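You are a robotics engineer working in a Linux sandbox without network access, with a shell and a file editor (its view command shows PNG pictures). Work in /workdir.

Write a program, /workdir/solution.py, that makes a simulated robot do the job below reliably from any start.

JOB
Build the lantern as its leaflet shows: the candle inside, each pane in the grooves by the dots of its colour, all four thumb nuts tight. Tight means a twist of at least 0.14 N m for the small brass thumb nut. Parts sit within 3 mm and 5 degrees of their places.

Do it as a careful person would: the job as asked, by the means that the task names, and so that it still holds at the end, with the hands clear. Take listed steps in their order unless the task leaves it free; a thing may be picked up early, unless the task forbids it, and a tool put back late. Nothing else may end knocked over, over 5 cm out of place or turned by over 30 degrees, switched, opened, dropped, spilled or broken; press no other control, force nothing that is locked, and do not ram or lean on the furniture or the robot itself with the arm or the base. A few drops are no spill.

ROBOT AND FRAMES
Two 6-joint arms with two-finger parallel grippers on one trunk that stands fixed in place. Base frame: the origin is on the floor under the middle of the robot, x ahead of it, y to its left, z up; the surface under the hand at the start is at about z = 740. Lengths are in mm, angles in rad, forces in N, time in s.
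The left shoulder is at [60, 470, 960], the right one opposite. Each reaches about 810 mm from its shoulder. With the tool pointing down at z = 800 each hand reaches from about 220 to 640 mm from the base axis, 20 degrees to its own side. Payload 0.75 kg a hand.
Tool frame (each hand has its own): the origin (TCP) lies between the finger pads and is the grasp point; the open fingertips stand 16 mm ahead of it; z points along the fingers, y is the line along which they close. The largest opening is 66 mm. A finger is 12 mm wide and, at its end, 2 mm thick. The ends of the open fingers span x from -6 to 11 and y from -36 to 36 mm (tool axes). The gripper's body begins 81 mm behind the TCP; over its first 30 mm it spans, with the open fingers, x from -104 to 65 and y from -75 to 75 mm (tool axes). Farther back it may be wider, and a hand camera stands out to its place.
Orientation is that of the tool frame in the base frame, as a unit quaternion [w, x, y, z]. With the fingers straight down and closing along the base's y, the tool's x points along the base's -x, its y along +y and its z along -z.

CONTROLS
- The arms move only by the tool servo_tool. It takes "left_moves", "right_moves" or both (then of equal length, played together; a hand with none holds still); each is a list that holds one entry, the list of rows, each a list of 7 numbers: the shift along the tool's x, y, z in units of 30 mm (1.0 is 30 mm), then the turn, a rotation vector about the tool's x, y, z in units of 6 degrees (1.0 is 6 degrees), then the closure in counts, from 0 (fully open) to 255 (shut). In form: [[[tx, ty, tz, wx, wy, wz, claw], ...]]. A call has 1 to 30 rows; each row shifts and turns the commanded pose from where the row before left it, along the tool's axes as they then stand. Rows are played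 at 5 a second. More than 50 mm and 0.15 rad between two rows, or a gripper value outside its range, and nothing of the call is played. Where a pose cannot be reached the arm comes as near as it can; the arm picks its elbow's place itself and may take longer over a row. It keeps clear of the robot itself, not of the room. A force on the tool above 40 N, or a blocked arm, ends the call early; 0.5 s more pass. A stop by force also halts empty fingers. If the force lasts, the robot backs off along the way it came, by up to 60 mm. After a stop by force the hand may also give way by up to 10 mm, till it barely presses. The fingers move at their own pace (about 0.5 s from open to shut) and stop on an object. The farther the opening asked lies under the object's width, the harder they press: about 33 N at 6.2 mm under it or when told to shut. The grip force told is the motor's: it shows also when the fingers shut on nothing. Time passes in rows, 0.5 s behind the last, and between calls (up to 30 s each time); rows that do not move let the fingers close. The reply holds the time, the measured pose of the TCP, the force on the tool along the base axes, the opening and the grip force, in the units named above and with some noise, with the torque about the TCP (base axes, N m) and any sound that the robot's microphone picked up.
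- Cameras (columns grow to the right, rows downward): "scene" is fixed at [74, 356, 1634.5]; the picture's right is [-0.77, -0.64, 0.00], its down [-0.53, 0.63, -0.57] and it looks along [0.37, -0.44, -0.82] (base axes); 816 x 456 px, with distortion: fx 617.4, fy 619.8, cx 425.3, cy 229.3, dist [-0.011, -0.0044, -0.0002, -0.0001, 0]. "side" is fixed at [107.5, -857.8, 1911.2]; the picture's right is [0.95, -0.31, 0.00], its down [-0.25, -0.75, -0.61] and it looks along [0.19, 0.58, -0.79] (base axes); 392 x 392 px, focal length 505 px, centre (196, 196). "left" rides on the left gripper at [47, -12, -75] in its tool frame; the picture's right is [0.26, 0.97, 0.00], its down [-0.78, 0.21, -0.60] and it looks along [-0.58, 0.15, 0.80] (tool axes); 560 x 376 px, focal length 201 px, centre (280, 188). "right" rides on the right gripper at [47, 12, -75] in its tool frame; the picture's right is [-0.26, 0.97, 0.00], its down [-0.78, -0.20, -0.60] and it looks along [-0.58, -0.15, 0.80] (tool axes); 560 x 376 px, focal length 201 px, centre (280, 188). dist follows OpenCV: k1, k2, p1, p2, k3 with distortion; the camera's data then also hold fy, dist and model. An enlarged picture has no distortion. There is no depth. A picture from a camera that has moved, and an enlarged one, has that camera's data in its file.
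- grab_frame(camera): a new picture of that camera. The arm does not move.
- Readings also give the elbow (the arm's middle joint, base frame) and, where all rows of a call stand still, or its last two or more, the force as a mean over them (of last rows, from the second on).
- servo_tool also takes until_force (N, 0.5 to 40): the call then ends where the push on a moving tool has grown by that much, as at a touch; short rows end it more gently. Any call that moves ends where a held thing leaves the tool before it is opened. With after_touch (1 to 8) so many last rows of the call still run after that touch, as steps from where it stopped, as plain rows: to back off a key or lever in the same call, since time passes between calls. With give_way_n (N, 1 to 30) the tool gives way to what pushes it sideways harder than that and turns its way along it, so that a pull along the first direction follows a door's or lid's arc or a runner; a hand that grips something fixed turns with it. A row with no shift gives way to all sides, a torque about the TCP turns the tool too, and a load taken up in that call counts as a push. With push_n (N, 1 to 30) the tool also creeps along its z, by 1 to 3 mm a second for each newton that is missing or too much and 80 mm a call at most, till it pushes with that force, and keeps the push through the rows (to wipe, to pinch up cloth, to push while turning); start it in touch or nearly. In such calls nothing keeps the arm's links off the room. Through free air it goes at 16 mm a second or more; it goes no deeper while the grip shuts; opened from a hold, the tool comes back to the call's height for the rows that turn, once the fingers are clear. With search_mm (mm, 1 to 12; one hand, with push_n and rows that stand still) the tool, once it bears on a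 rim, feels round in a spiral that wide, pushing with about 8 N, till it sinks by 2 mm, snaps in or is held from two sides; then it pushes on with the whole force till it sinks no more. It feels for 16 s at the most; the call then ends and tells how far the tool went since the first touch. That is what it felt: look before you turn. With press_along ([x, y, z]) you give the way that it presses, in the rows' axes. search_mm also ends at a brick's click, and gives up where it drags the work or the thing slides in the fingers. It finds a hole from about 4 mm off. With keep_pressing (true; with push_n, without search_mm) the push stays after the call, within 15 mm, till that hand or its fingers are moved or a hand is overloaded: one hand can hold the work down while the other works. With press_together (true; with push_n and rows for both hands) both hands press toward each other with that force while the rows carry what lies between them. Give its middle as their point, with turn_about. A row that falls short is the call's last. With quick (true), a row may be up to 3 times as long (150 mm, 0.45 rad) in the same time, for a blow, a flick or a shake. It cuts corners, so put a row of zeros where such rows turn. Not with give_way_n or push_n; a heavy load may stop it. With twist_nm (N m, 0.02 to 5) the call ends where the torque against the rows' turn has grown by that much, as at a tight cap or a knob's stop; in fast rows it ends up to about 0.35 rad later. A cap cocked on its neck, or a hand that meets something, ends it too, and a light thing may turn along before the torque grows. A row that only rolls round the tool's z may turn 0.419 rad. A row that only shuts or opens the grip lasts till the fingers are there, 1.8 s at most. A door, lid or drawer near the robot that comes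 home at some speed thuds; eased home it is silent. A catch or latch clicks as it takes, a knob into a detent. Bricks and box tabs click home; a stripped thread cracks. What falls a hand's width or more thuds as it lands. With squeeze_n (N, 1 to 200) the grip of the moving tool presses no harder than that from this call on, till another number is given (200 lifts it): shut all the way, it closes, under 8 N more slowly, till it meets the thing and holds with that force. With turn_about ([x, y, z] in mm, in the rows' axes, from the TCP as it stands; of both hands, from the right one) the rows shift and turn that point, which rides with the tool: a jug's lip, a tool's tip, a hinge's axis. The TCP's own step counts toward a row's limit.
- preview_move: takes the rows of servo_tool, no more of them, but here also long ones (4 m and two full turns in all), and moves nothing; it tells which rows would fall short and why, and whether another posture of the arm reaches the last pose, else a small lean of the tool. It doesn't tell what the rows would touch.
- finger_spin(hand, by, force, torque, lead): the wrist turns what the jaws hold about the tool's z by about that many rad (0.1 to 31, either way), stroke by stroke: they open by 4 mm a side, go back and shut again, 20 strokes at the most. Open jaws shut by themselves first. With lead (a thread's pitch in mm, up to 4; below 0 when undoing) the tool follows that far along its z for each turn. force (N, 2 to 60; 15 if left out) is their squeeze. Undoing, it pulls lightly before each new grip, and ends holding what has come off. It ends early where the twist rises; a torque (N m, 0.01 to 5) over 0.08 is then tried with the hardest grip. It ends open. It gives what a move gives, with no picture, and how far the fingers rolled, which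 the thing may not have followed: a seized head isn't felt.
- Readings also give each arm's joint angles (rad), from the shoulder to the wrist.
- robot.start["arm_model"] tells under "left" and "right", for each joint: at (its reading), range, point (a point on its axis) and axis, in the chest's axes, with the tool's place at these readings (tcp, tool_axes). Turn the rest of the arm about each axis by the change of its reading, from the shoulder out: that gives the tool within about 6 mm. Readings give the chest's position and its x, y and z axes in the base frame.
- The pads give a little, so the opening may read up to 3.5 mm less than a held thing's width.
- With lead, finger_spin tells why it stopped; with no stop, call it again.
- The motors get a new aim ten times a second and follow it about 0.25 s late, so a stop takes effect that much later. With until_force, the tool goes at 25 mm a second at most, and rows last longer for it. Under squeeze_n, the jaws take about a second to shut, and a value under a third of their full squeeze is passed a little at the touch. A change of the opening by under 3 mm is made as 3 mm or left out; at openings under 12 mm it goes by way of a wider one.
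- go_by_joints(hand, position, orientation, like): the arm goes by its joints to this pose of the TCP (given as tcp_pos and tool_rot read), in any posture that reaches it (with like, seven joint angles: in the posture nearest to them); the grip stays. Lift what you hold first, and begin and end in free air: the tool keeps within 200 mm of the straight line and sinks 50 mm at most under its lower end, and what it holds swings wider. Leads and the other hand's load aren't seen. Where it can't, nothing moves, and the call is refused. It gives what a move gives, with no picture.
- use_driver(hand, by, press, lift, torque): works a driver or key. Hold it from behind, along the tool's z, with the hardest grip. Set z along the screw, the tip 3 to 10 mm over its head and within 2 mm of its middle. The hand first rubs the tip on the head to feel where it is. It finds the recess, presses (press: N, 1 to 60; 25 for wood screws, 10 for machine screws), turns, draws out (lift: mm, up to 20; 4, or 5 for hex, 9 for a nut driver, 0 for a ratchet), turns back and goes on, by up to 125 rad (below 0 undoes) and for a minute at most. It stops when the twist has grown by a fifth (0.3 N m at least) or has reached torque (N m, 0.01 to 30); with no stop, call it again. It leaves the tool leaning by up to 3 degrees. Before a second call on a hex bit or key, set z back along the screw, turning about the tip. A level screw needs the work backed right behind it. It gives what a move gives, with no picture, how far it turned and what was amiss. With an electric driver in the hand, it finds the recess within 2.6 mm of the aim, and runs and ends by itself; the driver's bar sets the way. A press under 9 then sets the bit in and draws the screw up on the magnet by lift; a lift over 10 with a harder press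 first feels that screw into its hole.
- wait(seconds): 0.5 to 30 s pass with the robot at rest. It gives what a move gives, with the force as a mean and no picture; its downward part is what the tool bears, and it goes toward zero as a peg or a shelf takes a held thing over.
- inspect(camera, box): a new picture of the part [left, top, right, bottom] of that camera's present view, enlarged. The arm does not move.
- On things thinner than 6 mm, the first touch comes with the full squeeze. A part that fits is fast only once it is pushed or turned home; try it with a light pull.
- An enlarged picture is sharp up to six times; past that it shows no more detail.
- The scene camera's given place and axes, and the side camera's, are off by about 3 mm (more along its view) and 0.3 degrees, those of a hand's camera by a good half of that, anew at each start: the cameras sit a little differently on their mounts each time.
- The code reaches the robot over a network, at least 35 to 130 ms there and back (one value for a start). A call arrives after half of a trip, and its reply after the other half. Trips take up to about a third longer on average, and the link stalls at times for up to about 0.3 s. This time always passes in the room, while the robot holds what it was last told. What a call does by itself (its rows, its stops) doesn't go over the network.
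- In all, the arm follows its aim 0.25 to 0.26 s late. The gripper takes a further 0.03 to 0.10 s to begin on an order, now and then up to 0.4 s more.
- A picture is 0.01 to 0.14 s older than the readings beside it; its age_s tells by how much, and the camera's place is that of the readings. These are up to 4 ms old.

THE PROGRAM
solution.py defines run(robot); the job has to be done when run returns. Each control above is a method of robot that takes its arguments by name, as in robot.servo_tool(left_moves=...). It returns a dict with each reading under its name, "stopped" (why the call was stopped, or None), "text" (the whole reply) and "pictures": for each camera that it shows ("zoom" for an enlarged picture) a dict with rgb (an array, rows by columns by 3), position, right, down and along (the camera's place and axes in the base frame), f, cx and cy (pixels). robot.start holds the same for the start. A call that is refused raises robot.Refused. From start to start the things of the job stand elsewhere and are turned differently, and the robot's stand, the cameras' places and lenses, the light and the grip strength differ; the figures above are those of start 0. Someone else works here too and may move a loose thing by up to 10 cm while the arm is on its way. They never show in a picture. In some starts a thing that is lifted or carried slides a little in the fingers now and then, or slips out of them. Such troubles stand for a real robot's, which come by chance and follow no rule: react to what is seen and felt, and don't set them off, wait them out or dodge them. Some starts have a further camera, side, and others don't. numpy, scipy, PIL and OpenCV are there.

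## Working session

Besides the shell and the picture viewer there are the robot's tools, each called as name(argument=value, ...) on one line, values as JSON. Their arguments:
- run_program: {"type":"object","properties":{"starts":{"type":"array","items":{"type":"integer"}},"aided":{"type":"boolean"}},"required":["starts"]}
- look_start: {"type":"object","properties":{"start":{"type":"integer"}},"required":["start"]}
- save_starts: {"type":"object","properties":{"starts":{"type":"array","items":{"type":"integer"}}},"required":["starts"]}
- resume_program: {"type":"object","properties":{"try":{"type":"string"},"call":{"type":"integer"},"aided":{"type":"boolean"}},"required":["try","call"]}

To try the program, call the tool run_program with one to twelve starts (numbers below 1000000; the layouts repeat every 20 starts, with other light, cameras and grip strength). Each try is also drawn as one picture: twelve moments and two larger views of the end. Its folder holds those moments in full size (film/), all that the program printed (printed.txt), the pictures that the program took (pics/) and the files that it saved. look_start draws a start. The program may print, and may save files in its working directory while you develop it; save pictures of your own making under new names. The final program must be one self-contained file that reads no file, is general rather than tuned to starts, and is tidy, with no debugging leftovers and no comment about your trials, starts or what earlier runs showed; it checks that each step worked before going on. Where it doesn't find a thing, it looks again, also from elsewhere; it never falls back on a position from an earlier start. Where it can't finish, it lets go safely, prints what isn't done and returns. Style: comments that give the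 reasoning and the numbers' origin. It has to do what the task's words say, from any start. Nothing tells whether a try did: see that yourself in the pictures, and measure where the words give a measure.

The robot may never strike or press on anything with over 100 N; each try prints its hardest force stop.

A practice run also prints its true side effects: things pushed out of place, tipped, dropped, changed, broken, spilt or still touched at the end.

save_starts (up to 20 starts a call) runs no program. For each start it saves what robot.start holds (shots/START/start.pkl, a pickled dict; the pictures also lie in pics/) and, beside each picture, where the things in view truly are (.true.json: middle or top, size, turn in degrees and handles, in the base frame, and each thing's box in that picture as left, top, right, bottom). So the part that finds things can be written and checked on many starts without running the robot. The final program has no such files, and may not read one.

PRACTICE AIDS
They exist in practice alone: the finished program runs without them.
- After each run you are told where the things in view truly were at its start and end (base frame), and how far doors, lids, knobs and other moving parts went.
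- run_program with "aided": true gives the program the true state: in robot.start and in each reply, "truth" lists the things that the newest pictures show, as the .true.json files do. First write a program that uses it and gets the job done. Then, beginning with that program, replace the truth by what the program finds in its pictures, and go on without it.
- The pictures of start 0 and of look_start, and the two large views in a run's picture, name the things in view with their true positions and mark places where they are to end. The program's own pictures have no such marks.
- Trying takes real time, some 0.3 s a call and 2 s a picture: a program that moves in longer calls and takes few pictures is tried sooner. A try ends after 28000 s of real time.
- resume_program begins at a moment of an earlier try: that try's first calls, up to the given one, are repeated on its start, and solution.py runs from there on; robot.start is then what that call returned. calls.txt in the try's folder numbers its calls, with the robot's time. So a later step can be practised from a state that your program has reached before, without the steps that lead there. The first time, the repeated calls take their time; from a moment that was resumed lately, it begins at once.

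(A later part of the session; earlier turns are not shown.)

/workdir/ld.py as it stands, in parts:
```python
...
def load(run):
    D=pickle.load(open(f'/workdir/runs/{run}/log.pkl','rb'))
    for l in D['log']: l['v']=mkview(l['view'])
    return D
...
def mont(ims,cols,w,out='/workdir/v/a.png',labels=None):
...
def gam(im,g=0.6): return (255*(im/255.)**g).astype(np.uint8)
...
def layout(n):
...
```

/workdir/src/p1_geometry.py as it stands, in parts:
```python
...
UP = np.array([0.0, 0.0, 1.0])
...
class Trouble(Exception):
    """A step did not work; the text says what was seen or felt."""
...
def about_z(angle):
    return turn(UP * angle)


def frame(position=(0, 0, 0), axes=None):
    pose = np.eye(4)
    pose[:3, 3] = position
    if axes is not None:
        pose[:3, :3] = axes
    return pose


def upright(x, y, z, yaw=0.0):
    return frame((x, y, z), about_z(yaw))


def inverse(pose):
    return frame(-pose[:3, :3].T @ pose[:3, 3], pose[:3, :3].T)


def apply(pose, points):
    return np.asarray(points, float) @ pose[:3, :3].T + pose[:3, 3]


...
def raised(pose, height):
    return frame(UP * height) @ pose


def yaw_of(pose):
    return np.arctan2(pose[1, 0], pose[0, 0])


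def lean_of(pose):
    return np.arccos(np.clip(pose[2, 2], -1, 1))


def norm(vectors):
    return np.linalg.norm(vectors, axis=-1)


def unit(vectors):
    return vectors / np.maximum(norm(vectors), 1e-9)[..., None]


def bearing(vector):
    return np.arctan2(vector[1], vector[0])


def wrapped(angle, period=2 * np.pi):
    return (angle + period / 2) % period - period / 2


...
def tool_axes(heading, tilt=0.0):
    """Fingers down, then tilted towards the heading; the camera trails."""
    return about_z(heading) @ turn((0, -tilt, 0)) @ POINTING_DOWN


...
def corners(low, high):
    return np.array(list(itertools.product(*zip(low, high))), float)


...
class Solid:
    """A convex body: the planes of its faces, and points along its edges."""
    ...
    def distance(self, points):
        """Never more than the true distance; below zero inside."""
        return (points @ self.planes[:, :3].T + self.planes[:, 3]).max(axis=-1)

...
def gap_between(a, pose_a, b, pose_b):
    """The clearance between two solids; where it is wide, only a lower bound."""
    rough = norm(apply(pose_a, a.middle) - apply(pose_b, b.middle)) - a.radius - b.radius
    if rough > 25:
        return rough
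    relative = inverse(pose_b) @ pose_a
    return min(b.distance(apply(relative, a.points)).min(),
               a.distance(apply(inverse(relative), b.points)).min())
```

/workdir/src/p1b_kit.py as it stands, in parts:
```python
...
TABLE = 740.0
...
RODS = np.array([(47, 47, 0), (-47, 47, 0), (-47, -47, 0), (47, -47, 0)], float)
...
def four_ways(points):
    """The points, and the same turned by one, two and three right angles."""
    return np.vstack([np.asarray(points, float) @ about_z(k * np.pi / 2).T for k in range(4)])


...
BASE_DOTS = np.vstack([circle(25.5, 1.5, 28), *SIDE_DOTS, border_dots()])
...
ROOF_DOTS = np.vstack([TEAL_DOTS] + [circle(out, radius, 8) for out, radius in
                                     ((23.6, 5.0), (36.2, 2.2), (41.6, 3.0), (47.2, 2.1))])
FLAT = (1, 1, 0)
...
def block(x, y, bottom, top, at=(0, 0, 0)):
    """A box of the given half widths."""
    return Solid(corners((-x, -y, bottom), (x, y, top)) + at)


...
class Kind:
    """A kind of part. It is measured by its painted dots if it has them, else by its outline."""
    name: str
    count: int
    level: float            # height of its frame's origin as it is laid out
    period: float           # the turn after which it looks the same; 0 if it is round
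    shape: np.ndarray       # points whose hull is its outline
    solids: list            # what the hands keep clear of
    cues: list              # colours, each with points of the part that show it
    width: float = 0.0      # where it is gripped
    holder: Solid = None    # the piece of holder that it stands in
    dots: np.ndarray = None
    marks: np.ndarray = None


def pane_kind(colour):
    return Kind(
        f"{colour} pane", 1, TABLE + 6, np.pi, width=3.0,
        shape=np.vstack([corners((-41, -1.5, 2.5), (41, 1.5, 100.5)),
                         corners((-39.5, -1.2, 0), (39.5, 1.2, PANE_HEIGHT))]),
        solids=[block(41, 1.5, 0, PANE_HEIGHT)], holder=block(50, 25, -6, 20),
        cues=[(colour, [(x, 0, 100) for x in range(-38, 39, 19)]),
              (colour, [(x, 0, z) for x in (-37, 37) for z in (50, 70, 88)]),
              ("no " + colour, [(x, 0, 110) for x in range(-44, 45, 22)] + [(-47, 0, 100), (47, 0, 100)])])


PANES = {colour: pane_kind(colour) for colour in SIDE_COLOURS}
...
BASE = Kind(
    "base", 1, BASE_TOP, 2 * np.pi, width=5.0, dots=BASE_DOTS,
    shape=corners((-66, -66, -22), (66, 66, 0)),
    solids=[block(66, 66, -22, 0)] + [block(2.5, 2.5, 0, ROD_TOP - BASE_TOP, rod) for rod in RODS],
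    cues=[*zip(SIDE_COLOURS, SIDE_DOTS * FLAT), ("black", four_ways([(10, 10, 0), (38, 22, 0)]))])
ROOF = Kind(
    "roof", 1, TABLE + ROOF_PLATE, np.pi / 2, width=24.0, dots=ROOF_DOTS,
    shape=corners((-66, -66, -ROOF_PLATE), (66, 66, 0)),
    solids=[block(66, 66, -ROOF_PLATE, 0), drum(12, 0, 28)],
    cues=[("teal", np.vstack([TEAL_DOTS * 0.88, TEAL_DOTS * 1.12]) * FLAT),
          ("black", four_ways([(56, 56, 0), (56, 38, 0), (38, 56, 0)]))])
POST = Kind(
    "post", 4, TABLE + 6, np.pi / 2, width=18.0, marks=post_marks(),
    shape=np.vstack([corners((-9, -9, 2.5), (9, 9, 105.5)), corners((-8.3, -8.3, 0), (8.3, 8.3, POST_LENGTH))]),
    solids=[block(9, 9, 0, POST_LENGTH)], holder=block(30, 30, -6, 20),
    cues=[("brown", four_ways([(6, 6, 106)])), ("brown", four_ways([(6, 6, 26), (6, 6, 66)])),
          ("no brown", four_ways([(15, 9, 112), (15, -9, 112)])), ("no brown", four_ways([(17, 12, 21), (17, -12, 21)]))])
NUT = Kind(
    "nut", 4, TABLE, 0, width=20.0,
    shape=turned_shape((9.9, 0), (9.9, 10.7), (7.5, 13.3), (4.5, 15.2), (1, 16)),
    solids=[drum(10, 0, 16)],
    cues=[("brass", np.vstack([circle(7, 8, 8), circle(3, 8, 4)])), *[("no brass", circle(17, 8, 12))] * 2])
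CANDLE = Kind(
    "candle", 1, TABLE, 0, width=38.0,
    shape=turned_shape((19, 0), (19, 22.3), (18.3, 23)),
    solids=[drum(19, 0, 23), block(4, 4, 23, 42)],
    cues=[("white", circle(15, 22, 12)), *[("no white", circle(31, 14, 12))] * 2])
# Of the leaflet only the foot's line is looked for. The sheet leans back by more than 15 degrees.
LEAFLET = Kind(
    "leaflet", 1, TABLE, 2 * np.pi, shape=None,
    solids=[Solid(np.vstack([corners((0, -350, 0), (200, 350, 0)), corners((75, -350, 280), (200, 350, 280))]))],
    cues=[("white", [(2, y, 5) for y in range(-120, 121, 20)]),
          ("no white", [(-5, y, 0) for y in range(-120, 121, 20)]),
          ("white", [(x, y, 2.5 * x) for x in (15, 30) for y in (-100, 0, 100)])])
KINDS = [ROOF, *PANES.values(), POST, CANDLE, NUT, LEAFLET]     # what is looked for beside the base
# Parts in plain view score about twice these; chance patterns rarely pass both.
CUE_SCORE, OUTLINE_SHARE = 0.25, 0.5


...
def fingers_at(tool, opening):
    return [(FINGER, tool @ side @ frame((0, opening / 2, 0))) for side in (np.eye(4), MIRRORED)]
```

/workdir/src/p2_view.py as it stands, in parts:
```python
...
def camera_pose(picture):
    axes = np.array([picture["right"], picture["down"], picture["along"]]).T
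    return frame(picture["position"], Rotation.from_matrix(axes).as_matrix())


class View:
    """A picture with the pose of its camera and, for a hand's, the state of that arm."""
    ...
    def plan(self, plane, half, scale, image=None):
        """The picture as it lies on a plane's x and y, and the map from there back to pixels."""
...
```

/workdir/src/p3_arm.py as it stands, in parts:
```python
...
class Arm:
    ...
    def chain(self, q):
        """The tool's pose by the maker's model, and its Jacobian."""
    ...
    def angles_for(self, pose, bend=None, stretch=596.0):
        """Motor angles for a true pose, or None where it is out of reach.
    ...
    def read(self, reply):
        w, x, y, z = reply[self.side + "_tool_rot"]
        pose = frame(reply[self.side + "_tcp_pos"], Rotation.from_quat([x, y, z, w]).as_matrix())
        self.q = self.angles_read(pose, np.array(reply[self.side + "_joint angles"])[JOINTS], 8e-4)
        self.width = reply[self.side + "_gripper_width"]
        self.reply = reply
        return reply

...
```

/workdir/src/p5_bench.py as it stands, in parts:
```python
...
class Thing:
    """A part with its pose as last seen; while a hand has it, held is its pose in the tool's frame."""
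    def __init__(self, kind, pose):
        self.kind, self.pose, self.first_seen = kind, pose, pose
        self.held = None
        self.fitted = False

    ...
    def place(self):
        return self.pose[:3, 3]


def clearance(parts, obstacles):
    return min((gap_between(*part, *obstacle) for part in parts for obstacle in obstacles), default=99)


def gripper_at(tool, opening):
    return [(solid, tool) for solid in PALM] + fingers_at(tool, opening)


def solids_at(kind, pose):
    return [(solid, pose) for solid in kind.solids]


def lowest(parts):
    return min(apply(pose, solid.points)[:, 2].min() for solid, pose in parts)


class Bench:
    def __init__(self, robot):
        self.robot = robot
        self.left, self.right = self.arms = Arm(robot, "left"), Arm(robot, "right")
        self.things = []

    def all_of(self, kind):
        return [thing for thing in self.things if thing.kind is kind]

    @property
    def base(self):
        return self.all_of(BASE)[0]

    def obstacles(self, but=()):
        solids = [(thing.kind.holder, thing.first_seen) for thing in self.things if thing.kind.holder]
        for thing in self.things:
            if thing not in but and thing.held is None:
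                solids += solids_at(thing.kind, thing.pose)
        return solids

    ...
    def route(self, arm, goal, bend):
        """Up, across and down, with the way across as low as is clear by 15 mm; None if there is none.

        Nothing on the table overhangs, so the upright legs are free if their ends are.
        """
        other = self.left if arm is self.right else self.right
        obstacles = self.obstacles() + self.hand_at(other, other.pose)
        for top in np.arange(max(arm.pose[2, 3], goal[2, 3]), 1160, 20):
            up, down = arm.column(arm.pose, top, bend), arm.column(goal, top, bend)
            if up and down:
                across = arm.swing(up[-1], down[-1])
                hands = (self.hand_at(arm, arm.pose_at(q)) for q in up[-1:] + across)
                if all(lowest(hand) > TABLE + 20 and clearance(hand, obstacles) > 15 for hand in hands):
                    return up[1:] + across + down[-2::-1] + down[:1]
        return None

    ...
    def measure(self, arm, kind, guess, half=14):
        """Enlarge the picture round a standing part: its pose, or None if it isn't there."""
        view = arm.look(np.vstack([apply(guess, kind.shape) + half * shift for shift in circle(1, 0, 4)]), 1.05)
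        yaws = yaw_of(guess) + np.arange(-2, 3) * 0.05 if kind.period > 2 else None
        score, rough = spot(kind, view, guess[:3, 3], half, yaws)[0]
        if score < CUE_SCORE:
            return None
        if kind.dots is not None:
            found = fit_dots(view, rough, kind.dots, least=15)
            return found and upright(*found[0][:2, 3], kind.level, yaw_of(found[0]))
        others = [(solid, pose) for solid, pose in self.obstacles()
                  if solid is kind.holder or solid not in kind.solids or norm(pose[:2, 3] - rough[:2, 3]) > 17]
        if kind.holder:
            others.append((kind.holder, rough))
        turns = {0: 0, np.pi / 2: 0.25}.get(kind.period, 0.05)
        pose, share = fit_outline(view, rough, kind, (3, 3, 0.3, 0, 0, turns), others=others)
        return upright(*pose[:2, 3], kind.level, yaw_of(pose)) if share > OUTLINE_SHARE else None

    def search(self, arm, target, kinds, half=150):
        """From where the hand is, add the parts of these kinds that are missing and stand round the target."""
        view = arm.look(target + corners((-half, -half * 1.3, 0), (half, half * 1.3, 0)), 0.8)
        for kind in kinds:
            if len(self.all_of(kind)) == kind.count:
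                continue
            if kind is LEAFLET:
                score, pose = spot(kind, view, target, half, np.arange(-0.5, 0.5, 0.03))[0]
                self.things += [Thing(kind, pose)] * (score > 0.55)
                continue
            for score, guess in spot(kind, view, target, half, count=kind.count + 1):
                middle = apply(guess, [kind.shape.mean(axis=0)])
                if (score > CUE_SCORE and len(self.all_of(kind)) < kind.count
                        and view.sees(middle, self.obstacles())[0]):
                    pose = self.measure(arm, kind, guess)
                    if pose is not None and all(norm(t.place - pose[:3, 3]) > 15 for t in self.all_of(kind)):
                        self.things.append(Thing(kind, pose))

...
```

```bash
cd /workdir && python3 - <<'E'
import re
p='src/p1b_kit.py'; s=open(p).read()
s=s.replace('''    width: float = 0.0      # where it is gripped
''','''    score: float = 0.22     # least score of its cues, and least share of its outline that must show:
    share: float = 0.5      # each lies between what true parts and chance patterns reach
    width: float = 0.0      # where it is gripped
    hold: tuple = (0, 0)    # the height of the gripped point, and how far ahead of the TCP that lies
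''')
s=s.replace('np.pi, width=3.0,','np.pi, width=3.0, hold=(93, 0),')
s=s.replace('2 * np.pi, width=5.0, dots=BASE_DOTS','2 * np.pi, width=5.0, hold=(45, 4), dots=BASE_DOTS')
s=s.replace('np.pi / 2, width=24.0, dots=ROOF_DOTS','np.pi / 2, score=0.12, width=24.0, hold=(8, 12), dots=ROOF_DOTS')
s=s.replace('np.pi / 2, width=18.0, marks','np.pi / 2, share=0.52, width=18.0, hold=(70, 0), marks')
s=s.replace('"nut", 4, TABLE, 0, width=20.0,','"nut", 4, TABLE, 0, score=0.58, share=0.3, width=20.0, hold=(5.5, 13),')
s=s.replace('"candle", 1, TABLE, 0, width=38.0,','"candle", 1, TABLE, 0, score=0.55, share=0.38, width=38.0, hold=(13, 12),')
s=s.replace('"leaflet", 1, TABLE, 2 * np.pi, shape=None,','"leaflet", 1, TABLE, 2 * np.pi, score=0.55, shape=None,')
s=s.replace('''# Parts in plain view score about twice these; chance patterns rarely pass both.
CUE_SCORE, OUTLINE_SHARE = 0.25, 0.5
''','')
open(p,'w').write(s)

p='src/p5_bench.py'; s=open(p).read()
s=s.replace('''        self.kind, self.pose, self.first_seen = kind, pose, pose
''','''        self.kind, self.pose = kind, pose
''')
s=s.replace('''        self.things = []

''','''        self.things = []
        self.holders = []

    def add(self, kind, pose):
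        self.things.append(Thing(kind, pose))
        if kind.holder:
            self.holders.append((kind.holder, pose))

    def other(self, arm):
        return self.left if arm is self.right else self.right

''')
s=s.replace("solids = [(thing.kind.holder, thing.first_seen) for thing in self.things if thing.kind.holder]","solids = list(self.holders)")
s=s.replace("        other = self.left if arm is self.right else self.right\n","        other = self.other(arm)\n")
s=s.replace("if score < CUE_SCORE:","if score < kind.score:").replace("share > OUTLINE_SHARE","share > kind.share")
s=s.replace("self.things += [Thing(kind, pose)] * (score > 0.55)","self.things += [Thing(kind, pose)] * (score > kind.score)")
s=s.replace("score > CUE_SCORE","score > kind.score").replace("                        self.things.append(Thing(kind, pose))","                        self.add(kind, pose)")
open(p,'w').write(s)
E
cat > src/p6_plan.py <<'E'
# ----------------------------------------------------------------------------
# Planning: grips, free spots, and where the lantern is built
# ----------------------------------------------------------------------------

FINGER_ROOM = 7.0       # beside a part, for each open finger
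ANY_TILT = (0, 0.2, -0.2, 0.4, -0.4, 0.6, -0.6)
# The nuts are turned, and all parts are set in, with the fingers straight down. With a post
# held over a rod the wrist is 200 mm above the shoulder, which leaves this much reach.
WORK_REACH = 552.0
LANTERN = block(66, 66, -22, 150)


def backed(tool, distance):
    return tool @ frame(-UP * distance)


def hover_distance(kind):
    """How far back from its grip the fingertips clear a part by 20 mm."""
    top = max(solid.points[:, 2].max() for solid in kind.solids)
    return top - kind.hold[0] - kind.hold[1] + 16 + 20


def grips(arm, kind, pose, tilts, obstacles):
    """Clear grips from above on a standing part, as (tilt, tool), the easiest first.

    The tool tilts only about the line on which the fingers close, so the pads stay upright.
    """
    height, ahead = kind.hold
    flat_sided = kind.holder is not None
    found = []
    for tilt in tilts:
        for heading in yaw_of(pose) + np.arange(0, 2 * np.pi - 0.01, kind.period if flat_sided else np.pi / 12):
            tool = backed(frame(apply(pose, UP * height), tool_axes(heading, tilt)), ahead)
            # A tilted fingertip comes down on its corner.
            tool = raised(tool, max(TABLE + 2.5 - lowest(fingers_at(tool, 0)), 0))
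            q = arm.angles_for(tool, 1, 594)
            if q is not None and q[4] > 0.45 and arm.angles_for(backed(tool, hover_distance(kind)), 1, 602) is not None:
                found.append((4 * abs(tilt) + 0.3 * abs(q[5]) + abs(q[3]), tilt, tool))
    tight = []
    for _, tilt, tool in sorted(found, key=lambda grip: grip[0]):
        gap = min(clearance(gripper_at(backed(tool, back), kind.width + 2 * FINGER_ROOM), obstacles)
                  for back in (0, hover_distance(kind) / 2, hover_distance(kind)))
        if gap > 9:
            yield tilt, tool
        elif gap > 3.5:
            tight.append((gap, tilt, tool))
    for _, tilt, tool in sorted(tight, key=lambda grip: -grip[0]):
        yield tilt, tool


def towed(pose, rod, step):
    """The base after one of its rods is pulled a short way.

    It swings in behind the rod like a trailer; its friction acts about 75 mm from its middle.
    """
    lever = pose[:3, :3] @ rod
    yaw = yaw_of(pose) + np.cross(lever, step)[2] / (lever @ lever + 75 ** 2)
    return upright(*(pose[:3, 3] + lever + step - about_z(yaw) @ rod), yaw)


class Planner(Bench):
    table = None

    def note_table(self):
        """Whatever lies between the things as they were found is sure to be table."""
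        points = np.vstack([apply(pose, solid.points) for solid, pose in self.obstacles(self.all_of(LEAFLET))])
        points = points[ConvexHull(points[:, :2]).vertices] * FLAT
        self.table = Solid(np.vstack([points, points + UP * 2000]))

    def farthest_rod(self, pose):
        return norm((apply(pose, RODS) - self.right.shoulder)[:, :2]).max()

    def small_things(self):
        return [thing for thing in self.things if thing.kind in (NUT, CANDLE) and not thing.fitted]

    def plan_tow(self):
        """A straight pull that brings all rods within the right hand's reach: (rod, the base's poses on the way).

        Short pulls are best, and such as keep well on the table, clear of the roof and the holders.
        Nuts and the candle can be carried out of the way.
        """
        start, plans = self.base.pose, []
        fixed = self.obstacles([self.base, *self.small_things()])
        home = bearing(self.right.shoulder - self.base.place)
        for rod, way in itertools.product(RODS, home + np.radians(np.arange(-60, 61, 10))):
            step, poses = 10 * about_z(way)[:, 0], [start]
            if unit(start[:3, :3] @ rod) @ unit(step) < 0.3:
                continue
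            while self.farthest_rod(poses[-1]) > WORK_REACH - 12 and len(poses) < 30:
                poses.append(towed(poses[-1], rod, step))
            swept = [(BASE.solids[0], pose) for pose in poses[:1:-3]]
            gap = clearance(swept, fixed)
            overhang = max(self.table.distance(apply(pose, BASE.shape)).max() for pose in poses)
            if len(poses) < 30 and gap > 4 and overhang < 40:
                in_way = sum(clearance(swept, solids_at(t.kind, t.pose)) < 12 for t in self.small_things())
                cost = 10 * len(poses) + 25 * in_way + 8 * max(25 - gap, 0) + 6 * max(overhang, 0)
                plans.append((cost, rod, poses, gap, overhang, in_way))
        if not plans:
            raise Trouble("there is no room to draw the base within reach")
        return min(plans, key=lambda plan: plan[0])[1:]

    def plan_ferry(self, thing, keep_free, lantern):
        """How to carry a small part to a free spot: (arm, grip, the tool's pose at the spot).

        Spots where the right hand can take it from straight above, beside the
        lantern, come first. keep_free are solids that it must not stand in.
        """
        kind, obstacles = thing.kind, self.obstacles([thing])
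        later = self.obstacles([thing, self.base]) + [(LANTERN, lantern)]
        grid = np.array([(x, y, TABLE + 8) for x in range(220, 620, 15) for y in range(-620, 300, 15)])
        room = np.min([solid.distance(apply(inverse(pose), grid))
                       for solid, pose in obstacles + keep_free + later], axis=0) - kind.width / 2
        usable = (room > 16) & (self.table.distance(grid) < -kind.width / 2)
        cost = norm(grid - thing.place) - 6 * np.minimum(room, 40)
        spots = [upright(x, y, TABLE) for x, y, _ in grid[usable][np.argsort(cost[usable])]]
        handy = (spot for spot in spots if any(grips(self.right, kind, spot, [0], later)))
        ways = [(arm, *grip) for arm in (self.right, self.left)
                for grip in itertools.islice(grips(arm, kind, thing.pose, ANY_TILT, obstacles), 6)]
        for spot in itertools.chain(itertools.islice(handy, 40), spots):
            for arm, tilt, tool in ways:
                for _, end in grips(arm, kind, spot, [tilt], obstacles):
                    return arm, tool, end, spot
        raise Trouble(f"the {kind.name} can't be carried to a free spot")


E
cat > tp.py <<'E'
from ld import *
import time
class Fake:
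    def __init__(s,n): s.start=pickle.load(open(f'/workdir/shots/{n}/start.pkl','rb'))
def world(n,cls=None):
    b=(cls or Planner)(Fake(n)); L=layout(n)
    for k,ps in L.items():
        for p in ps: b.add(k,p)
    b.add(LEAFLET,upright(L[BASE][0][0,3]+105,L[BASE][0][1,3],TABLE)); 
    b.things[-1].pose[0,3]=max(b.things[-1].pose[0,3],max(t.place[0] for t in b.things[:-1])+35)
    b.note_table(); return b
if __name__=='__main__':
  for n in map(int,sys.argv[1:]) if sys.argv[1:] else range(20):
    b=world(n); t0=time.time(); s=f'{n} '
    try:
        poses=[b.base.pose]; swept=[]
        if b.farthest_rod(b.base.pose)>WORK_REACH:
            rod,poses,gap,over,inw=b.plan_tow(); s+=f'tow {10*len(poses)-10} to {poses[-1][:2,3].round()} turn {np.degrees(wrapped(yaw_of(poses[-1])-yaw_of(poses[0]))):.0f} gap {gap:.0f} over {over:.0f} |'
            swept=[(BASE.solids[0],p) for p in poses[:1:-3]]
        for t in b.small_things():
            if clearance(swept,solids_at(t.kind,t.pose))<12:
                arm,tool,end,sp=b.plan_ferry(t,swept,poses[-1]); s+=f' {t.kind.name[0]}{arm.side[0]}{np.pi-lean_of(tool):.1f}>{sp[0,3]:.0f},{sp[1,3]:.0f}'; t.pose=sp
        b.base.pose=poses[-1]; s+=' |'
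        c=b.all_of(CANDLE)[0]
        for k in range(3):
            if any(grips(b.right,CANDLE,c.pose,[0],b.obstacles([c]))): break
            arm,tool,end,sp=b.plan_ferry(c,[],poses[-1]); s+=f' c{arm.side[0]}{np.pi-lean_of(tool):.1f}>{sp[0,3]:.0f},{sp[1,3]:.0f}'; c.pose=sp
        b.things.remove(c); s+=' P'
        for p in sorted(b.all_of(POST),key=lambda p:p.place[1]):
            g=next(grips(b.right,POST,p.pose,[0,.12,.25],b.obstacles([p])),None); s+=' '+(str(g[0]) if g else 'X'); b.things.remove(p)
        b.holders.append((LANTERN,b.base.pose))
        r=b.all_of(ROOF)[0]; s+=' R'+('ok' if any(grips(b.right,ROOF,r.pose,[0],b.obstacles([r]))) else 'X'); b.things.remove(r)
        for c in b.all_of(NUT):
            for k in range(3):
                if any(grips(b.right,NUT,c.pose,[0],b.obstacles([c]))): break
                arm,tool,end,sp=b.plan_ferry(c,[],poses[-1]); s+=f' n{arm.side[0]}{np.pi-lean_of(tool):.1f}>{sp[0,3]:.0f},{sp[1,3]:.0f}'; c.pose=sp
            b.things.remove(c)
    except Trouble as e: s+=' !!'+str(e)
    print(s,f'({time.time()-t0:.0f}s)',flush=True)
E
timeout 550 python3 tp.py
```

```text
0 tow 60 to [ 398. -130.] turn -8 gap 23 over 5 | nr0.0>310,-260 | cr0.2>370,25 P 0.25 X X 0 Rok nr0.6>385,-290 (12s)
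1 tow 40 to [ 355. -104.] turn 8 gap 29 over -2 | nr0.0>415,-275 | cr0.4>325,55 P 0.12 0.25 X 0 Rok nr0.4>400,-335 (21s)
2 tow 190 to [344. -99.] turn 8 gap 17 over 18 | nr0.0>295,-245 nr0.0>415,-245 nr0.4>340,-245 nr0.0>415,-290 | cl0.0>325,55 P 0.25 X X 0 Rok (23s)
3 tow 190 to [ 356. -105.] turn 11 gap 24 over 20 | nr0.0>295,-260 nr0.0>415,-200 | cr0.4>325,55 P 0 0 0 0 Rok nr0.4>370,-245 !!the nut can't be carried to a free spot (27s)
4 tow 210 to [ 382. -130.] turn 6 gap 19 over 35 | nr0.2>490,-185 nl0.2>400,160 nl0.0>370,220 | cr0.4>370,25 P 0 0 0 0 Rok !!the nut can't be carried to a free spot (19s)
5 tow 80 to [ 438. -172.] turn 8 gap 46 over -1 | nr0.0>445,-335 | cr0.2>385,10 P 0 0 0 0 Rok nr0.4>355,-305 nr0.6>385,-320 nr0.4>535,-290 (23s)
6 tow 80 to [ 378. -103.] turn -10 gap 32 over -1 | | cr0.4>325,55 P 0.25 X X 0 Rok nr0.6>295,-230 nr0.6>400,-260 !!the nut can't be carried to a free spot (24s)
7 tow 190 to [ 408. -154.] turn 43 gap 24 over 4 | nr0.0>355,25 nr0.0>460,-410 nr0.0>535,-125 | cl0.0>400,-5 P 0 0 0 0 Rok !!the nut can't be carried to a free spot (21s)
8 tow 180 to [ 380. -127.] turn 13 gap 27 over 35 | !!the candle can't be carried to a free spot (2s)
9 tow 90 to [ 379. -126.] turn -15 gap 12 over 0 | nr0.0>355,-230 nl0.6>460,25 nr0.2>415,-245 | P 0 0 0 0 Rok nl0.0>400,10 nr0.6>340,-260 nl0.2>400,10 nr0.6>400,-275 (25s)
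10 tow 160 to [ 355. -110.] turn 3 gap 22 over 9 | cl0.0>325,115 nr0.0>310,40 nr0.0>355,-215 nr0.2>445,-200 | cr0.4>325,115 cr0.4>325,115 cr0.4>325,115 P 0 0 0 0 Rok nr0.6>415,-260 nr0.6>355,-260 !!the nut can't be carried to a free spot (60s)
11 tow 20 to [ 426. -170.] turn -3 gap 37 over -0 | | P 0 0 0 0 Rok nr0.6>295,-260 nr0.2>325,-380 nr0.4>370,-305 nr0.4>400,-305 (15s)
12 tow 100 to [ 380. -109.] turn -26 gap 26 over -0 | cr0.0>370,-275 nr0.0>325,-245 | P 0 0 0 0 Rok nr0.6>385,-260 (14s)
13 tow 200 to [ 383. -124.] turn 11 gap 9 over 33 | nl0.0>430,175 nr0.0>430,-215 nr0.2>520,-125 | cl0.0>355,40 P 0 0 0 0 Rok nl0.0>370,25 nr0.6>430,-260 !!the nut can't be carried to a free spot (33s)
14  !!there is no room to draw the base within reach (0s)
15 tow 130 to [289. -55.] turn 6 gap 11 over 21 | nl0.0>310,235 nr0.0>250,-170 nr0.2>370,-140 nr0.0>325,-155 | cr0.6>280,160 cr0.4>280,160 cr0.4>280,160 P 0 0.25 X 0 Rok nl0.2>310,235 nl0.2>310,235 nl0.2>310,235 nr0.6>250,-200 !!the nut can't be carried to a free spot (73s)
16 tow 60 to [ 460. -211.] turn 14 gap 26 over 6 | nr0.0>460,-380 | cr0.2>415,-5 P X X X 0 Rok nr0.4>400,-365 !!the nut can't be carried to a free spot (24s)
17 tow 180 to [ 369. -120.] turn -5 gap 25 over 18 | nr0.0>355,25 nr0.0>370,-215 nr0.0>535,-155 nl0.6>370,85 | cl0.0>385,160 cl0.0>385,160 cl0.0>385,160 P 0 0 0 0 Rok nr0.6>370,-260 nl0.0>370,25 (27s)
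18 tow 160 to [ 356. -102.] turn 12 gap 27 over 4 | nr0.0>415,-200 nr0.0>340,-200 nr0.2>505,-125 nl0.2>310,70 | cr0.4>355,40 P 0 0 0.25 0 Rok nr0.4>415,-230 nr0.6>340,-245 !!the nut can't be carried to a free spot (45s)
19 tow 150 to [ 390. -109.] turn -12 gap 16 over 0 | nr0.0>325,-245 nr0.4>295,115 nr0.2>430,-215 | cl0.0>310,40 P 0.12 X X 0 Rok nr0.6>325,-245 nr0.4>310,55 !!the nut can't be carried to a free spot (25s)
```

```bash
cd /workdir && cat > t6.py <<'E'
from ld import *
ims=[]
for n in (0,4,10,13,15,16):
    S=pickle.load(open(f'shots/{n}/start.pkl','rb')); p=S['pictures']['scene']; v=View(p,camera_pose(p))
    flat,_=v.plan(upright(480,-80,TABLE),480,.7)
    im=grid(gam(flat,.8),480,.7,100)[:,120:560]
    ims.append(np.ascontiguousarray(im))
mont(ims,3,400)
E
python3 t6.py
```

```text
(no output)
```

View /workdir/v/a.png

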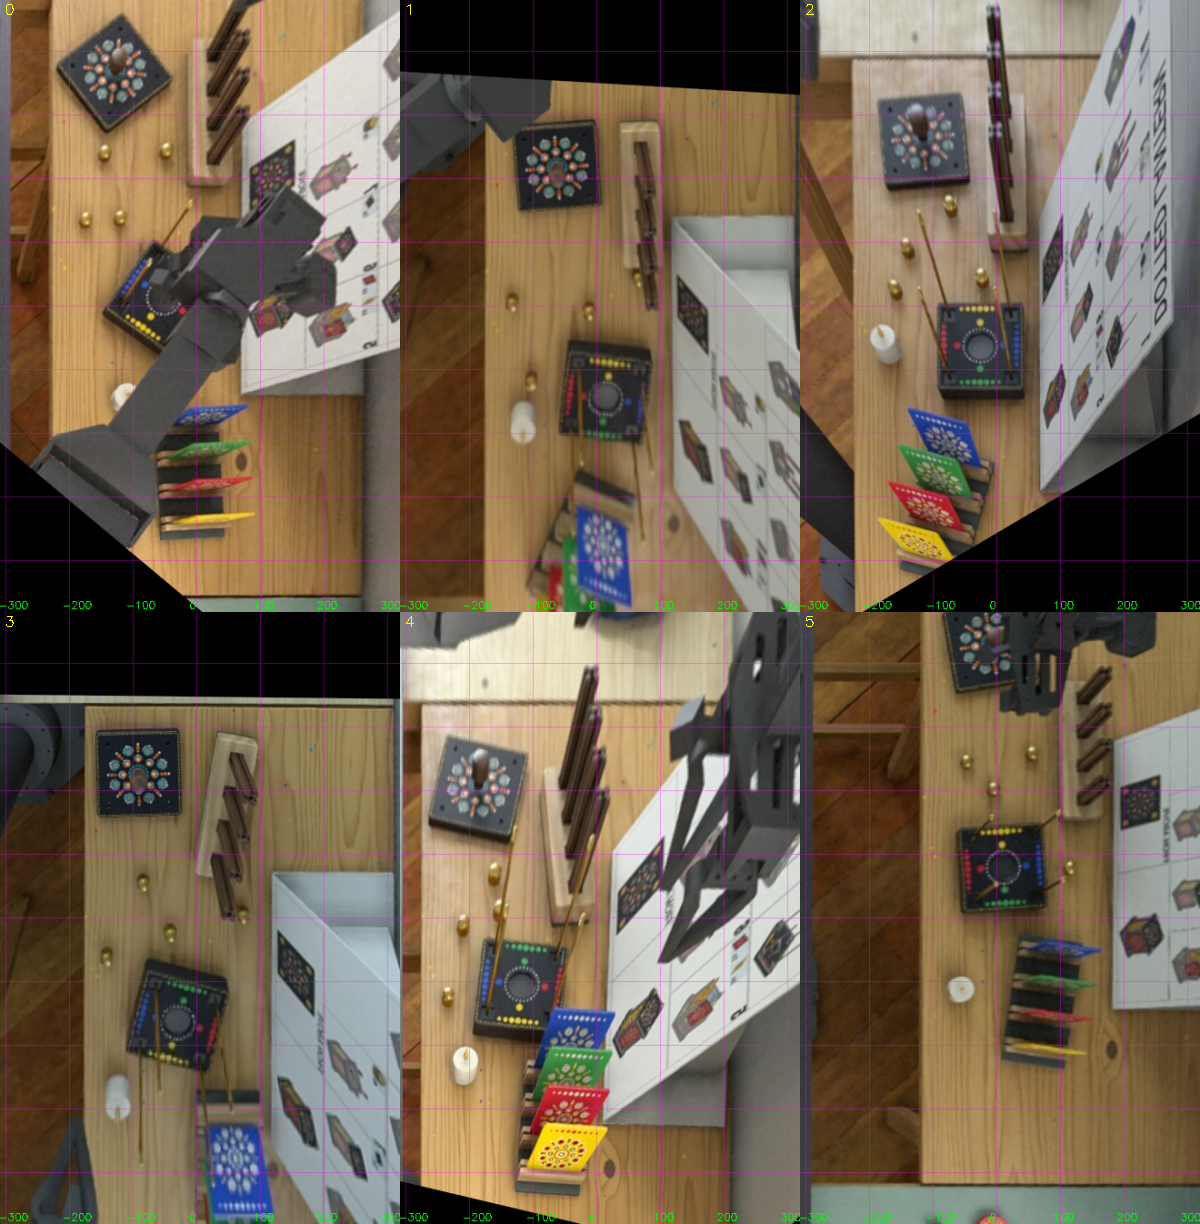

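```bash
cd /workdir && cat > t6.py <<'E'
from ld import *
def P(k,u,v): # montage px -> plan mm
    u-=400*(k%3); v-=612*(k//3); s=440/400
    return np.array([(u*s+120)/.7-480+480,(v*s)/.7-480-80,TABLE])
for k,n,a,b in ((1,4,(672,218),(798,325)),(3,13,(273,873),(392,995)),(0,0,(243,120),(398,14)),(2,10,(1042,215),(1125,0)),(4,15,(612,855),(745,700)),(5,16,(1115,742),(1198,715))):
    S=pickle.load(open(f'shots/{n}/start.pkl','rb')); c=np.array(S['pictures']['scene']['position'])
    A,B=P(k,*a),P(k,*b); t=(A[1]-c[1])/(B[1]-c[1]); X=c+t*(B-c); print(n,A.round(),(X-A).round(),np.degrees(np.arctan2((X-A)[0],(X-A)[2])).round())
E
python3 t6.py
```

```text
4 [ 599. -217.  740.] [129.  -0. 169.] 37.0
13 [ 600. -150.  740.] [ 89.   0. 171.] 27.0
0 [ 553. -371.  740.] [109.   0. 167.] 33.0
10 [ 552. -222.  740.] [111.  -0. 190.] 30.0
15 [ 505. -178.  740.] [ 97.   0. 132.] 36.0
16 [ 666. -356.  740.] [ 75.   0. 103.] 36.0
```

```bash
cd /workdir && python3 - <<'E'
p='src/p1b_kit.py'; s=open(p).read()
s=s.replace("hold=(70, 0)","hold=(78, 0)")
s=s.replace("The sheet leans back by more than 15 degrees.","The sheet leans back by over 25 degrees.")
s=s.replace("corners((75, -350, 280), (200, 350, 280))","corners((130, -350, 280), (200, 350, 280))")
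open(p,'w').write(s)
p='src/p1_geometry.py'; s=open(p).read()
s=s.replace('''    rough = norm(apply(pose_a, a.middle) - apply(pose_b, b.middle)) - a.radius - b.radius
    if rough > 25:
        return rough
    relative = inverse(pose_b) @ pose_a
''','''    relative = inverse(pose_b) @ pose_a
    rough = b.distance(apply(relative, a.middle)) - a.radius
    if rough > 25:
        return rough
''')
s=s.replace("    return frame(-pose[:3, :3].T @ pose[:3, 3], pose[:3, :3].T)","    return frame(-pose[:3, 3] @ pose[:3, :3], pose[:3, :3].T)")
open(p,'w').write(s)
p='src/p5_bench.py'; s=open(p).read()
s=s.replace('''def clearance(parts, obstacles):
    return min((gap_between(*part, *obstacle) for part in parts for obstacle in obstacles), default=99)
''','''def distances(points, obstacles):
    """From each point to the nearest obstacle."""
    return np.min([solid.distance(apply(inverse(pose), points)) for solid, pose in obstacles], axis=0)


def clearance(parts, obstacles):
    """The narrowest gap between two lists of (solid, pose), counted up to 40 mm."""
    middles = np.array([apply(pose, solid.middle) for solid, pose in parts]).reshape(-1, 3)
    radii, gap = np.array([solid.radius for solid, _ in parts]), 40.0
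    for obstacle in obstacles:
        for k in np.flatnonzero(distances(middles, [obstacle]) - radii < gap):
            gap = min(gap, gap_between(*parts[k], *obstacle))
    return gap
''')
open(p,'w').write(s)
p='src/p1_geometry.py'; s=open(p).read()
s=s.replace('''    """The clearance between two solids; where it is wide, only a lower bound."""
    relative = inverse(pose_b) @ pose_a
    rough = b.distance(apply(relative, a.middle)) - a.radius
    if rough > 25:
        return rough
''','''    relative = inverse(pose_b) @ pose_a
''')
open(p,'w').write(s)
E
cat > src/p6_plan.py <<'E'
# ----------------------------------------------------------------------------
# Planning: grips, free spots, and where the lantern is built
# ----------------------------------------------------------------------------

FINGER_ROOM = 7.0       # beside a part, for each open finger
TILTS = (0.2, -0.2, 0.4, -0.4, 0.6, -0.6)
# The nuts are turned, and all parts are set in, with the fingers straight down. With a post
# held over a rod the wrist is 210 mm above the shoulder, which leaves this much reach.
WORK_REACH = 556.0
LANTERN = block(66, 66, -22, 142)
BASE_RIM = four_ways(np.linspace((66, -66, -17), (66, 66, -17), 18))


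def backed(tool, distance):
    return tool @ frame(-UP * distance)


def hover_distance(kind):
    """How far back from its grip the fingertips clear a part by 20 mm."""
    top = max(solid.points[:, 2].max() for solid in kind.solids)
    return top - kind.hold[0] - kind.hold[1] + 16 + 20


def grips(arm, kind, pose, tilts, obstacles):
    """Clear grips from above on a standing part, as (tilt, tool), the easiest first.

    The tool tilts only about the line on which the fingers close, so the pads stay upright.
    """
    height, ahead = kind.hold
    hover, tight = hover_distance(kind), []
    headings = yaw_of(pose) + np.arange(0, 6.2, kind.period if kind.holder else np.pi / 8)
    for tilt in tilts:
        tool = backed(frame(apply(pose, UP * height), tool_axes(0, tilt)), ahead)
        # A tilted fingertip comes down on its corner.
        middle = apply(pose, UP * (height + max(TABLE + 2.5 - lowest(fingers_at(tool, 0)), 0)))
        found = []
        for heading in headings:
            tool = backed(frame(middle, tool_axes(heading, tilt)), ahead)
            q = arm.angles_for(tool, 1, 594)
            if q is not None and q[4] > 0.45 and arm.angles_for(backed(tool, hover), 1, 602) is not None:
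                found.append((0.3 * abs(q[5]) + abs(q[3]), tool))
        for _, tool in sorted(found, key=lambda grip: grip[0]):
            gap = clearance([part for back in (0, hover / 2, hover)
                             for part in gripper_at(backed(tool, back), kind.width + 2 * FINGER_ROOM)], obstacles)
            if gap > 9:
                yield tilt, tool
            elif gap > 3.5:
                tight.append((gap, tilt, tool))
    for _, tilt, tool in sorted(tight, key=lambda grip: -grip[0]):
        yield tilt, tool


def towed(pose, rod, step):
    """The base after one of its rods is pulled a short way.

    It swings in behind the rod like a trailer; its friction acts about 75 mm from its middle.
    """
    lever = pose[:3, :3] @ rod
    yaw = yaw_of(pose) + (lever[0] * step[1] - lever[1] * step[0]) / (lever @ lever + 75 ** 2)
    return upright(*(pose[:3, 3] + lever + step - about_z(yaw) @ rod), yaw)


class Planner(Bench):
    table = None

    def note_table(self):
        """The leaflet stands square on the table, so the rectangle round the things is sure to be table."""
        square = self.all_of(LEAFLET)[0].pose
        points = np.vstack([apply(inverse(square) @ pose, solid.points)
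                            for solid, pose in self.obstacles(self.all_of(LEAFLET))])
        self.table = [(Solid(corners(points.min(axis=0) - UP * 99, points.max(axis=0))), square)]

    def farthest_rod(self, pose):
        return norm((apply(pose, RODS) - self.right.shoulder)[:, :2]).max()

    def small_things(self):
        return [thing for thing in self.things if thing.kind in (NUT, CANDLE) and not thing.fitted]

    def plan_tow(self):
        """A pull that brings all rods within the right hand's reach: (rod, the base's poses on the way).

        Short pulls are best, and such as keep on the table, clear of the roof and the holders.
        Nuts and the candle can be carried out of the way.
        """
        start, plans = self.base.pose, []
        fixed = self.obstacles([self.base, *self.small_things()])
        home = bearing(self.right.shoulder - self.base.place)
        ways = home + np.radians(np.arange(-60, 61, 10))
        for rod, way, curve in itertools.product(RODS, ways, (0, -0.04, 0.04, -0.08, 0.08)):
            if unit(start[:3, :3] @ rod) @ about_z(way)[:, 0] < 0.3:
                continue
            poses = [start]
            while self.farthest_rod(poses[-1]) > WORK_REACH - 8 and len(poses) < 30:
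                poses.append(towed(poses[-1], rod, 10 * about_z(way + curve * len(poses))[:, 0]))
            rim = np.vstack([apply(pose, BASE_RIM) for pose in poses[min(3, len(poses) - 1):]])
            gap, overhang = distances(rim, fixed).min(), distances(rim, self.table).max()
            if len(poses) < 30 and gap > 4 and overhang < 25:
                in_way = sum(norm(rim - thing.place).min() < 32 for thing in self.small_things())
                cost = 10 * len(poses) + 25 * in_way + 8 * max(25 - gap, 0) + 8 * max(overhang, 0)
                plans.append((cost + 200 * abs(curve), rod, poses, gap, overhang, in_way))
        if not plans:
            raise Trouble("there is no room to draw the base within reach")
        return min(plans, key=lambda plan: plan[0])[1:]

    def ways_to_grip(self):
        """From the handiest on: only with the first can a part be set into the lantern."""
        return (self.right, [0]), (self.right, TILTS), (self.left, (0, *TILTS))

    def obstacles_by_then(self, thing, stand):
        """What will stand round a small part when its turn comes, with the base on the given stand."""
        if thing.kind is CANDLE:
            return self.obstacles([thing, self.base]) + solids_at(BASE, stand)
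        gone = [other for other in self.things if other is thing or other.kind not in (NUT, LEAFLET)]
        return self.obstacles(gone) + [(LANTERN, stand)]

    def handiness(self, thing, stand):
        """How many of the ways to grip will fail for a small part."""
        obstacles = self.obstacles_by_then(thing, stand)
        works = (any(grips(arm, thing.kind, thing.pose, tilts, obstacles)) for arm, tilts in self.ways_to_grip())
        return next((k for k, does in enumerate(works) if does), 3)

    def plan_ferry(self, thing, stand, keep_free=(), ways=3):
        """How to carry a small part to a free spot: (arm, the tilt of its grip, the spot).

        The spot is the handiest that one carry gets it to, among so many ways to grip.
        """
        kind, now, later = thing.kind, self.obstacles([thing]), self.obstacles_by_then(thing, stand)
        grid = np.array([(x, y, TABLE + 5) for x in range(220, 620, 16) for y in range(-620, 300, 16)])
        room = distances(grid, [*now, *keep_free, *later]) - kind.width / 2
        usable = (room > 14) & (distances(grid * FLAT + UP * (TABLE - 50), self.table) < -kind.width / 2)
        cost = norm(grid - self.right.shoulder) - 6 * np.minimum(room, 40)
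        spots = [upright(x, y, TABLE) for x, y, _ in grid[usable][np.argsort(cost[usable])]]
        carries = [(arm, tilt) for tilt in (0, *TILTS) for arm in (self.right, self.left)
                   if any(grips(arm, kind, thing.pose, [tilt], now))]
        for (taker, tilts), spot in itertools.product(self.ways_to_grip()[:ways], spots):
            carry = next((c for c in carries if any(grips(c[0], kind, spot, [c[1]], now))), None)
            if carry and any(grips(taker, kind, spot, tilts, later)):
                return *carry, spot
        raise Trouble(f"the {kind.name} can't be carried to a free spot")


E
cat > tp.py <<'E'
from ld import *
import time
class Fake:
    def __init__(s,n): s.start=pickle.load(open(f'/workdir/shots/{n}/start.pkl','rb'))
def world(n,cls=None):
    b=(cls or Planner)(Fake(n)); L=layout(n)
    for k,ps in L.items():
        for p in ps: b.add(k,p)
    front=min(apply(p,s.points)[:,0].min() for s,p in b.obstacles())
    b.add(LEAFLET,upright(max(front+275,max(t.place[0] for t in b.all_of(POST))+50),L[BASE][0][1,3],TABLE)); 
    b.note_table(); return b
if __name__=='__main__':
  for n in map(int,sys.argv[1:]) if sys.argv[1:] else range(20):
    b=world(n); t0=time.time(); s=f'{n} '
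    def ferry(t,*a,**k):
        global s
        arm,tilt,sp=b.plan_ferry(t,*a,**k); s+=f' {t.kind.name[0]}{arm.side[0]}{tilt:.1f}>{sp[0,3]:.0f},{sp[1,3]:.0f}'; t.pose=sp
    def handy(t):
        while (h:=b.handiness(t,b.base.pose)): ferry(t,b.base.pose,ways=h)
    try:
        poses=[b.base.pose]; swept=[]
        if b.farthest_rod(b.base.pose)>WORK_REACH:
            rod,poses,gap,over,inw=b.plan_tow(); s+=f'tow {10*len(poses)-10} to {poses[-1][:2,3].round()} turn {np.degrees(wrapped(yaw_of(poses[-1])-yaw_of(poses[0]))):.0f} gap {gap:.0f} over {over:.0f} |'
            swept=[(BASE.solids[0],p) for p in poses[:1:-3]]
        for t in b.small_things():
            if clearance(swept,solids_at(t.kind,t.pose))<12 or b.handiness(t,poses[-1])==3: ferry(t,poses[-1],swept)
        b.base.pose=poses[-1]; s+=' |'
        c=b.all_of(CANDLE)[0]; handy(c)
        b.things.remove(c); s+=' P'
        for p in sorted(b.all_of(POST),key=lambda p:p.place[1]):
            g=next(grips(b.right,POST,p.pose,[0,.12,.25],b.obstacles([p])),None); s+=' '+(str(g[0]) if g else 'X'); b.things.remove(p)
        b.holders.append((LANTERN,b.base.pose))
        r=b.all_of(ROOF)[0]; s+=' R'+('ok' if any(grips(b.right,ROOF,r.pose,[0],b.obstacles([r]))) else 'X'); b.things.remove(r)
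        for k in PANES.values(): b.things.remove(b.all_of(k)[0])
        while b.all_of(NUT):
            c=min(b.all_of(NUT),key=lambda t:b.handiness(t,b.base.pose)); handy(c); b.things.remove(c)
    except Trouble as e: s+=' !!'+str(e)
    print(s,f'({time.time()-t0:.0f}s)',flush=True)
E
(timeout 550 python3 tp.py 0 1 2 3 4 5 6 7 8 9 > o1.txt 2>&1 & timeout 550 python3 tp.py 10 11 12 13 14 15 16 17 18 19 > o2.txt 2>&1; wait); cat o1.txt o2.txt
```

```text
0 tow 50 to [383. -93.] turn 13 gap 50 over -33 | | cr0.2>284,-268 P 0 0 0 0 Rok nr0.4>300,-332 nr-0.6>300,-332 (7s)
1 tow 30 to [356. -95.] turn 5 gap 65 over -5 | | cr0.4>364,-204 P 0 0 0 0 Rok nr0.2>300,-332 nr-0.6>300,-332 (5s)
2 tow 180 to [329. -76.] turn -4 gap 23 over -1 | nr0.0>268,-252 nr0.0>332,-220 nr0.4>460,-428 nr0.0>412,-236 | cl0.0>284,52 P 0 0 0 0 Rok (2s)
3 tow 180 to [342. -81.] turn -0 gap 36 over -0 | nr0.0>284,-252 nr0.0>316,-220 | cr0.6>476,-412 P 0 0 0 0 Rok (2s)
4 tow 210 to [ 401. -133.] turn 6 gap 14 over 15 | nr0.0>348,4 nl0.2>348,164 nl0.0>348,52 !!the nut can't be carried to a free spot (14s)
5 tow 70 to [ 408. -140.] turn -11 gap 78 over -9 | | cr0.2>348,-348 P 0 0 0 0 Rok nr0.2>348,-476 nr-0.6>348,-476 (4s)
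6 tow 70 to [380. -94.] turn -9 gap 51 over -24 | nr0.2>284,-236 | cr0.4>380,-300 P 0 0 0 0 Rok nr-0.6>316,-364 nr-0.4>316,-364 (6s)
7 tow 180 to [ 411. -145.] turn 42 gap 29 over -5 | nr0.0>444,-428 nr0.0>380,-428 nr0.2>412,-412 nr0.2>476,-412 | cl0.0>348,-28 P 0 0 0 0 Rok (2s)
8 tow 190 to [ 398. -129.] turn 10 gap 25 over 11 | cl0.0>364,100 nr0.0>364,-396 nr0.0>412,-396 nr0.0>460,-396 | cl0.0>364,4 P 0 0 0 0 Rok (4s)
9 tow 100 to [ 379. -101.] turn 29 gap 33 over -16 | nr0.0>284,-220 nr0.0>396,-252 !!the nut can't be carried to a free spot (4s)
10 tow 150 to [359. -98.] turn 4 gap 25 over 5 | cr0.0>316,-204 nr0.0>316,52 nr0.0>508,-108 nr0.0>364,-220 | P 0 0 0 0 Rok nr-0.2>316,-364 nr-0.2>316,-364 (11s)
11 tow 10 to [ 435. -168.] turn -1 gap 31 over -13 | | P 0 0 0 0 Rok nr-0.4>300,-332 nr0.2>300,-332 nr-0.4>300,-332 nr-0.4>300,-332 (7s)
12 tow 70 to [ 400. -128.] turn -14 gap 25 over -19 | nr0.0>380,-284 | cr0.4>332,-220 P 0 0 0 0 Rok nr0.2>300,-332 nr-0.6>300,-332 (6s)
13 tow 190 to [ 391. -111.] turn 16 gap 19 over 21 | nr0.0>332,-204 nr0.2>444,-204 nr0.0>396,-220 nr0.4>332,116 | cl0.0>348,20 P 0 0 0 0 Rok nr-0.6>332,-364 nr-0.6>332,-364 nr-0.6>332,-364 nr0.4>332,-364 (35s)
14  !!there is no room to draw the base within reach (0s)
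15 tow 130 to [292. -50.] turn 9 gap 15 over 3 | nr0.0>428,-332 nr0.2>396,-300 nr0.0>236,-172 nr0.0>300,-156 | cl0.0>236,68 P 0 0 0 0 Rok nr0.4>300,-332 nr-0.4>300,-332 (20s)
16 tow 40 to [ 451. -192.] turn 4 gap 44 over -2 | !!the nut can't be carried to a free spot (1s)
17 tow 170 to [ 377. -114.] turn -5 gap 24 over 1 | nr0.0>316,36 nr0.0>316,-220 nr0.2>540,-156 nr0.0>364,-220 | cl0.0>380,20 P 0 0 0 0 Rok nr-0.4>316,-364 nr-0.4>316,-364 (14s)
18 tow 150 to [331. -71.] turn -1 gap 50 over -3 | nr0.0>284,-220 nr0.2>428,-204 nr0.2>428,-252 | cr0.4>460,-76 P 0 0 0 0 Rok nr-0.4>300,-332 (5s)
19 tow 140 to [373. -96.] turn -17 gap 32 over -3 | nr0.0>300,-236 nr0.2>428,-236 nr0.2>300,-172 nr0.2>348,-220 | cl0.0>300,20 P 0 0 0 0 Rok nr-0.6>300,-332 nr0.6>300,-332 (15s)
```

```bash
cd /workdir && cat > t7.py <<'E'
from tp import *
for n in range(20):
    b=world(n); s=f'{n} '
    for t in b.small_things():
        c=[(a.side[0],tl) for tl in (0,*TILTS) for a in b.arms if any(grips(a,t.kind,t.pose,[tl],b.obstacles([t])))]
        if len(c)<3: s+=f'{t.place[:2]} {c}; '
    if len(s)>4: print(s,b.all_of(LEAFLET)[0].place[0])
b=world(14); start=b.base.pose; fixed=b.obstacles([b.base,*b.small_things()]); home=bearing(b.right.shoulder-b.base.place); R=[]
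for rod,way,curve in itertools.product(RODS,home+np.radians(np.arange(-70,61,10)),(0,-.04,.04,-.08,.08,.12,.16)):
    if unit(start[:3,:3]@rod)@about_z(way)[:,0]<0.3: continue
    poses=[start]
    while b.farthest_rod(poses[-1])>WORK_REACH-8 and len(poses)<30: poses.append(towed(poses[-1],rod,10*about_z(way+curve*len(poses))[:,0]))
    rim=np.vstack([apply(p,BASE_RIM) for p in poses[3:]])
    if len(poses)<30: R.append((distances(rim,fixed).min(),distances(rim,b.table).max(),np.degrees(way-home),curve,*rod[:2],*poses[-1][:2,3],np.degrees(yaw_of(poses[-1]))))
R=np.array(R); print(R[np.argsort(-np.minimum(R[:,0],10)+np.maximum(R[:,1]-20,0))[:6]])
E
python3 t7.py
```

```text
2 [486. -61.] [('r', 0.4), ('r', -0.4)];  545.0
4 [ 545. -125.] [('r', 0.6)];  612.8714252131025
9 [ 425. -217.] [];  547.3646625841491
16 [ 585. -165.] [];  657.5419085751769
[[   3.63   27.91  -40.      0.12   47.    -47.    430.88 -147.24  -59.1 ]
 [  -5.     -5.33   20.      0.     47.     47.    461.86 -188.93 -140.65]
 [  -5.     18.71   30.     -0.04   47.     47.    433.2  -158.67 -153.97]
 [  -5.    -27.87   30.      0.     47.     47.    484.82 -229.46 -136.6 ]
 [  -5.    -16.74   60.     -0.04   47.     47.    488.83 -237.72 -145.23]
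 [  -5.    -16.75   50.     -0.04   47.     47.    472.05 -204.47 -145.91]]
```

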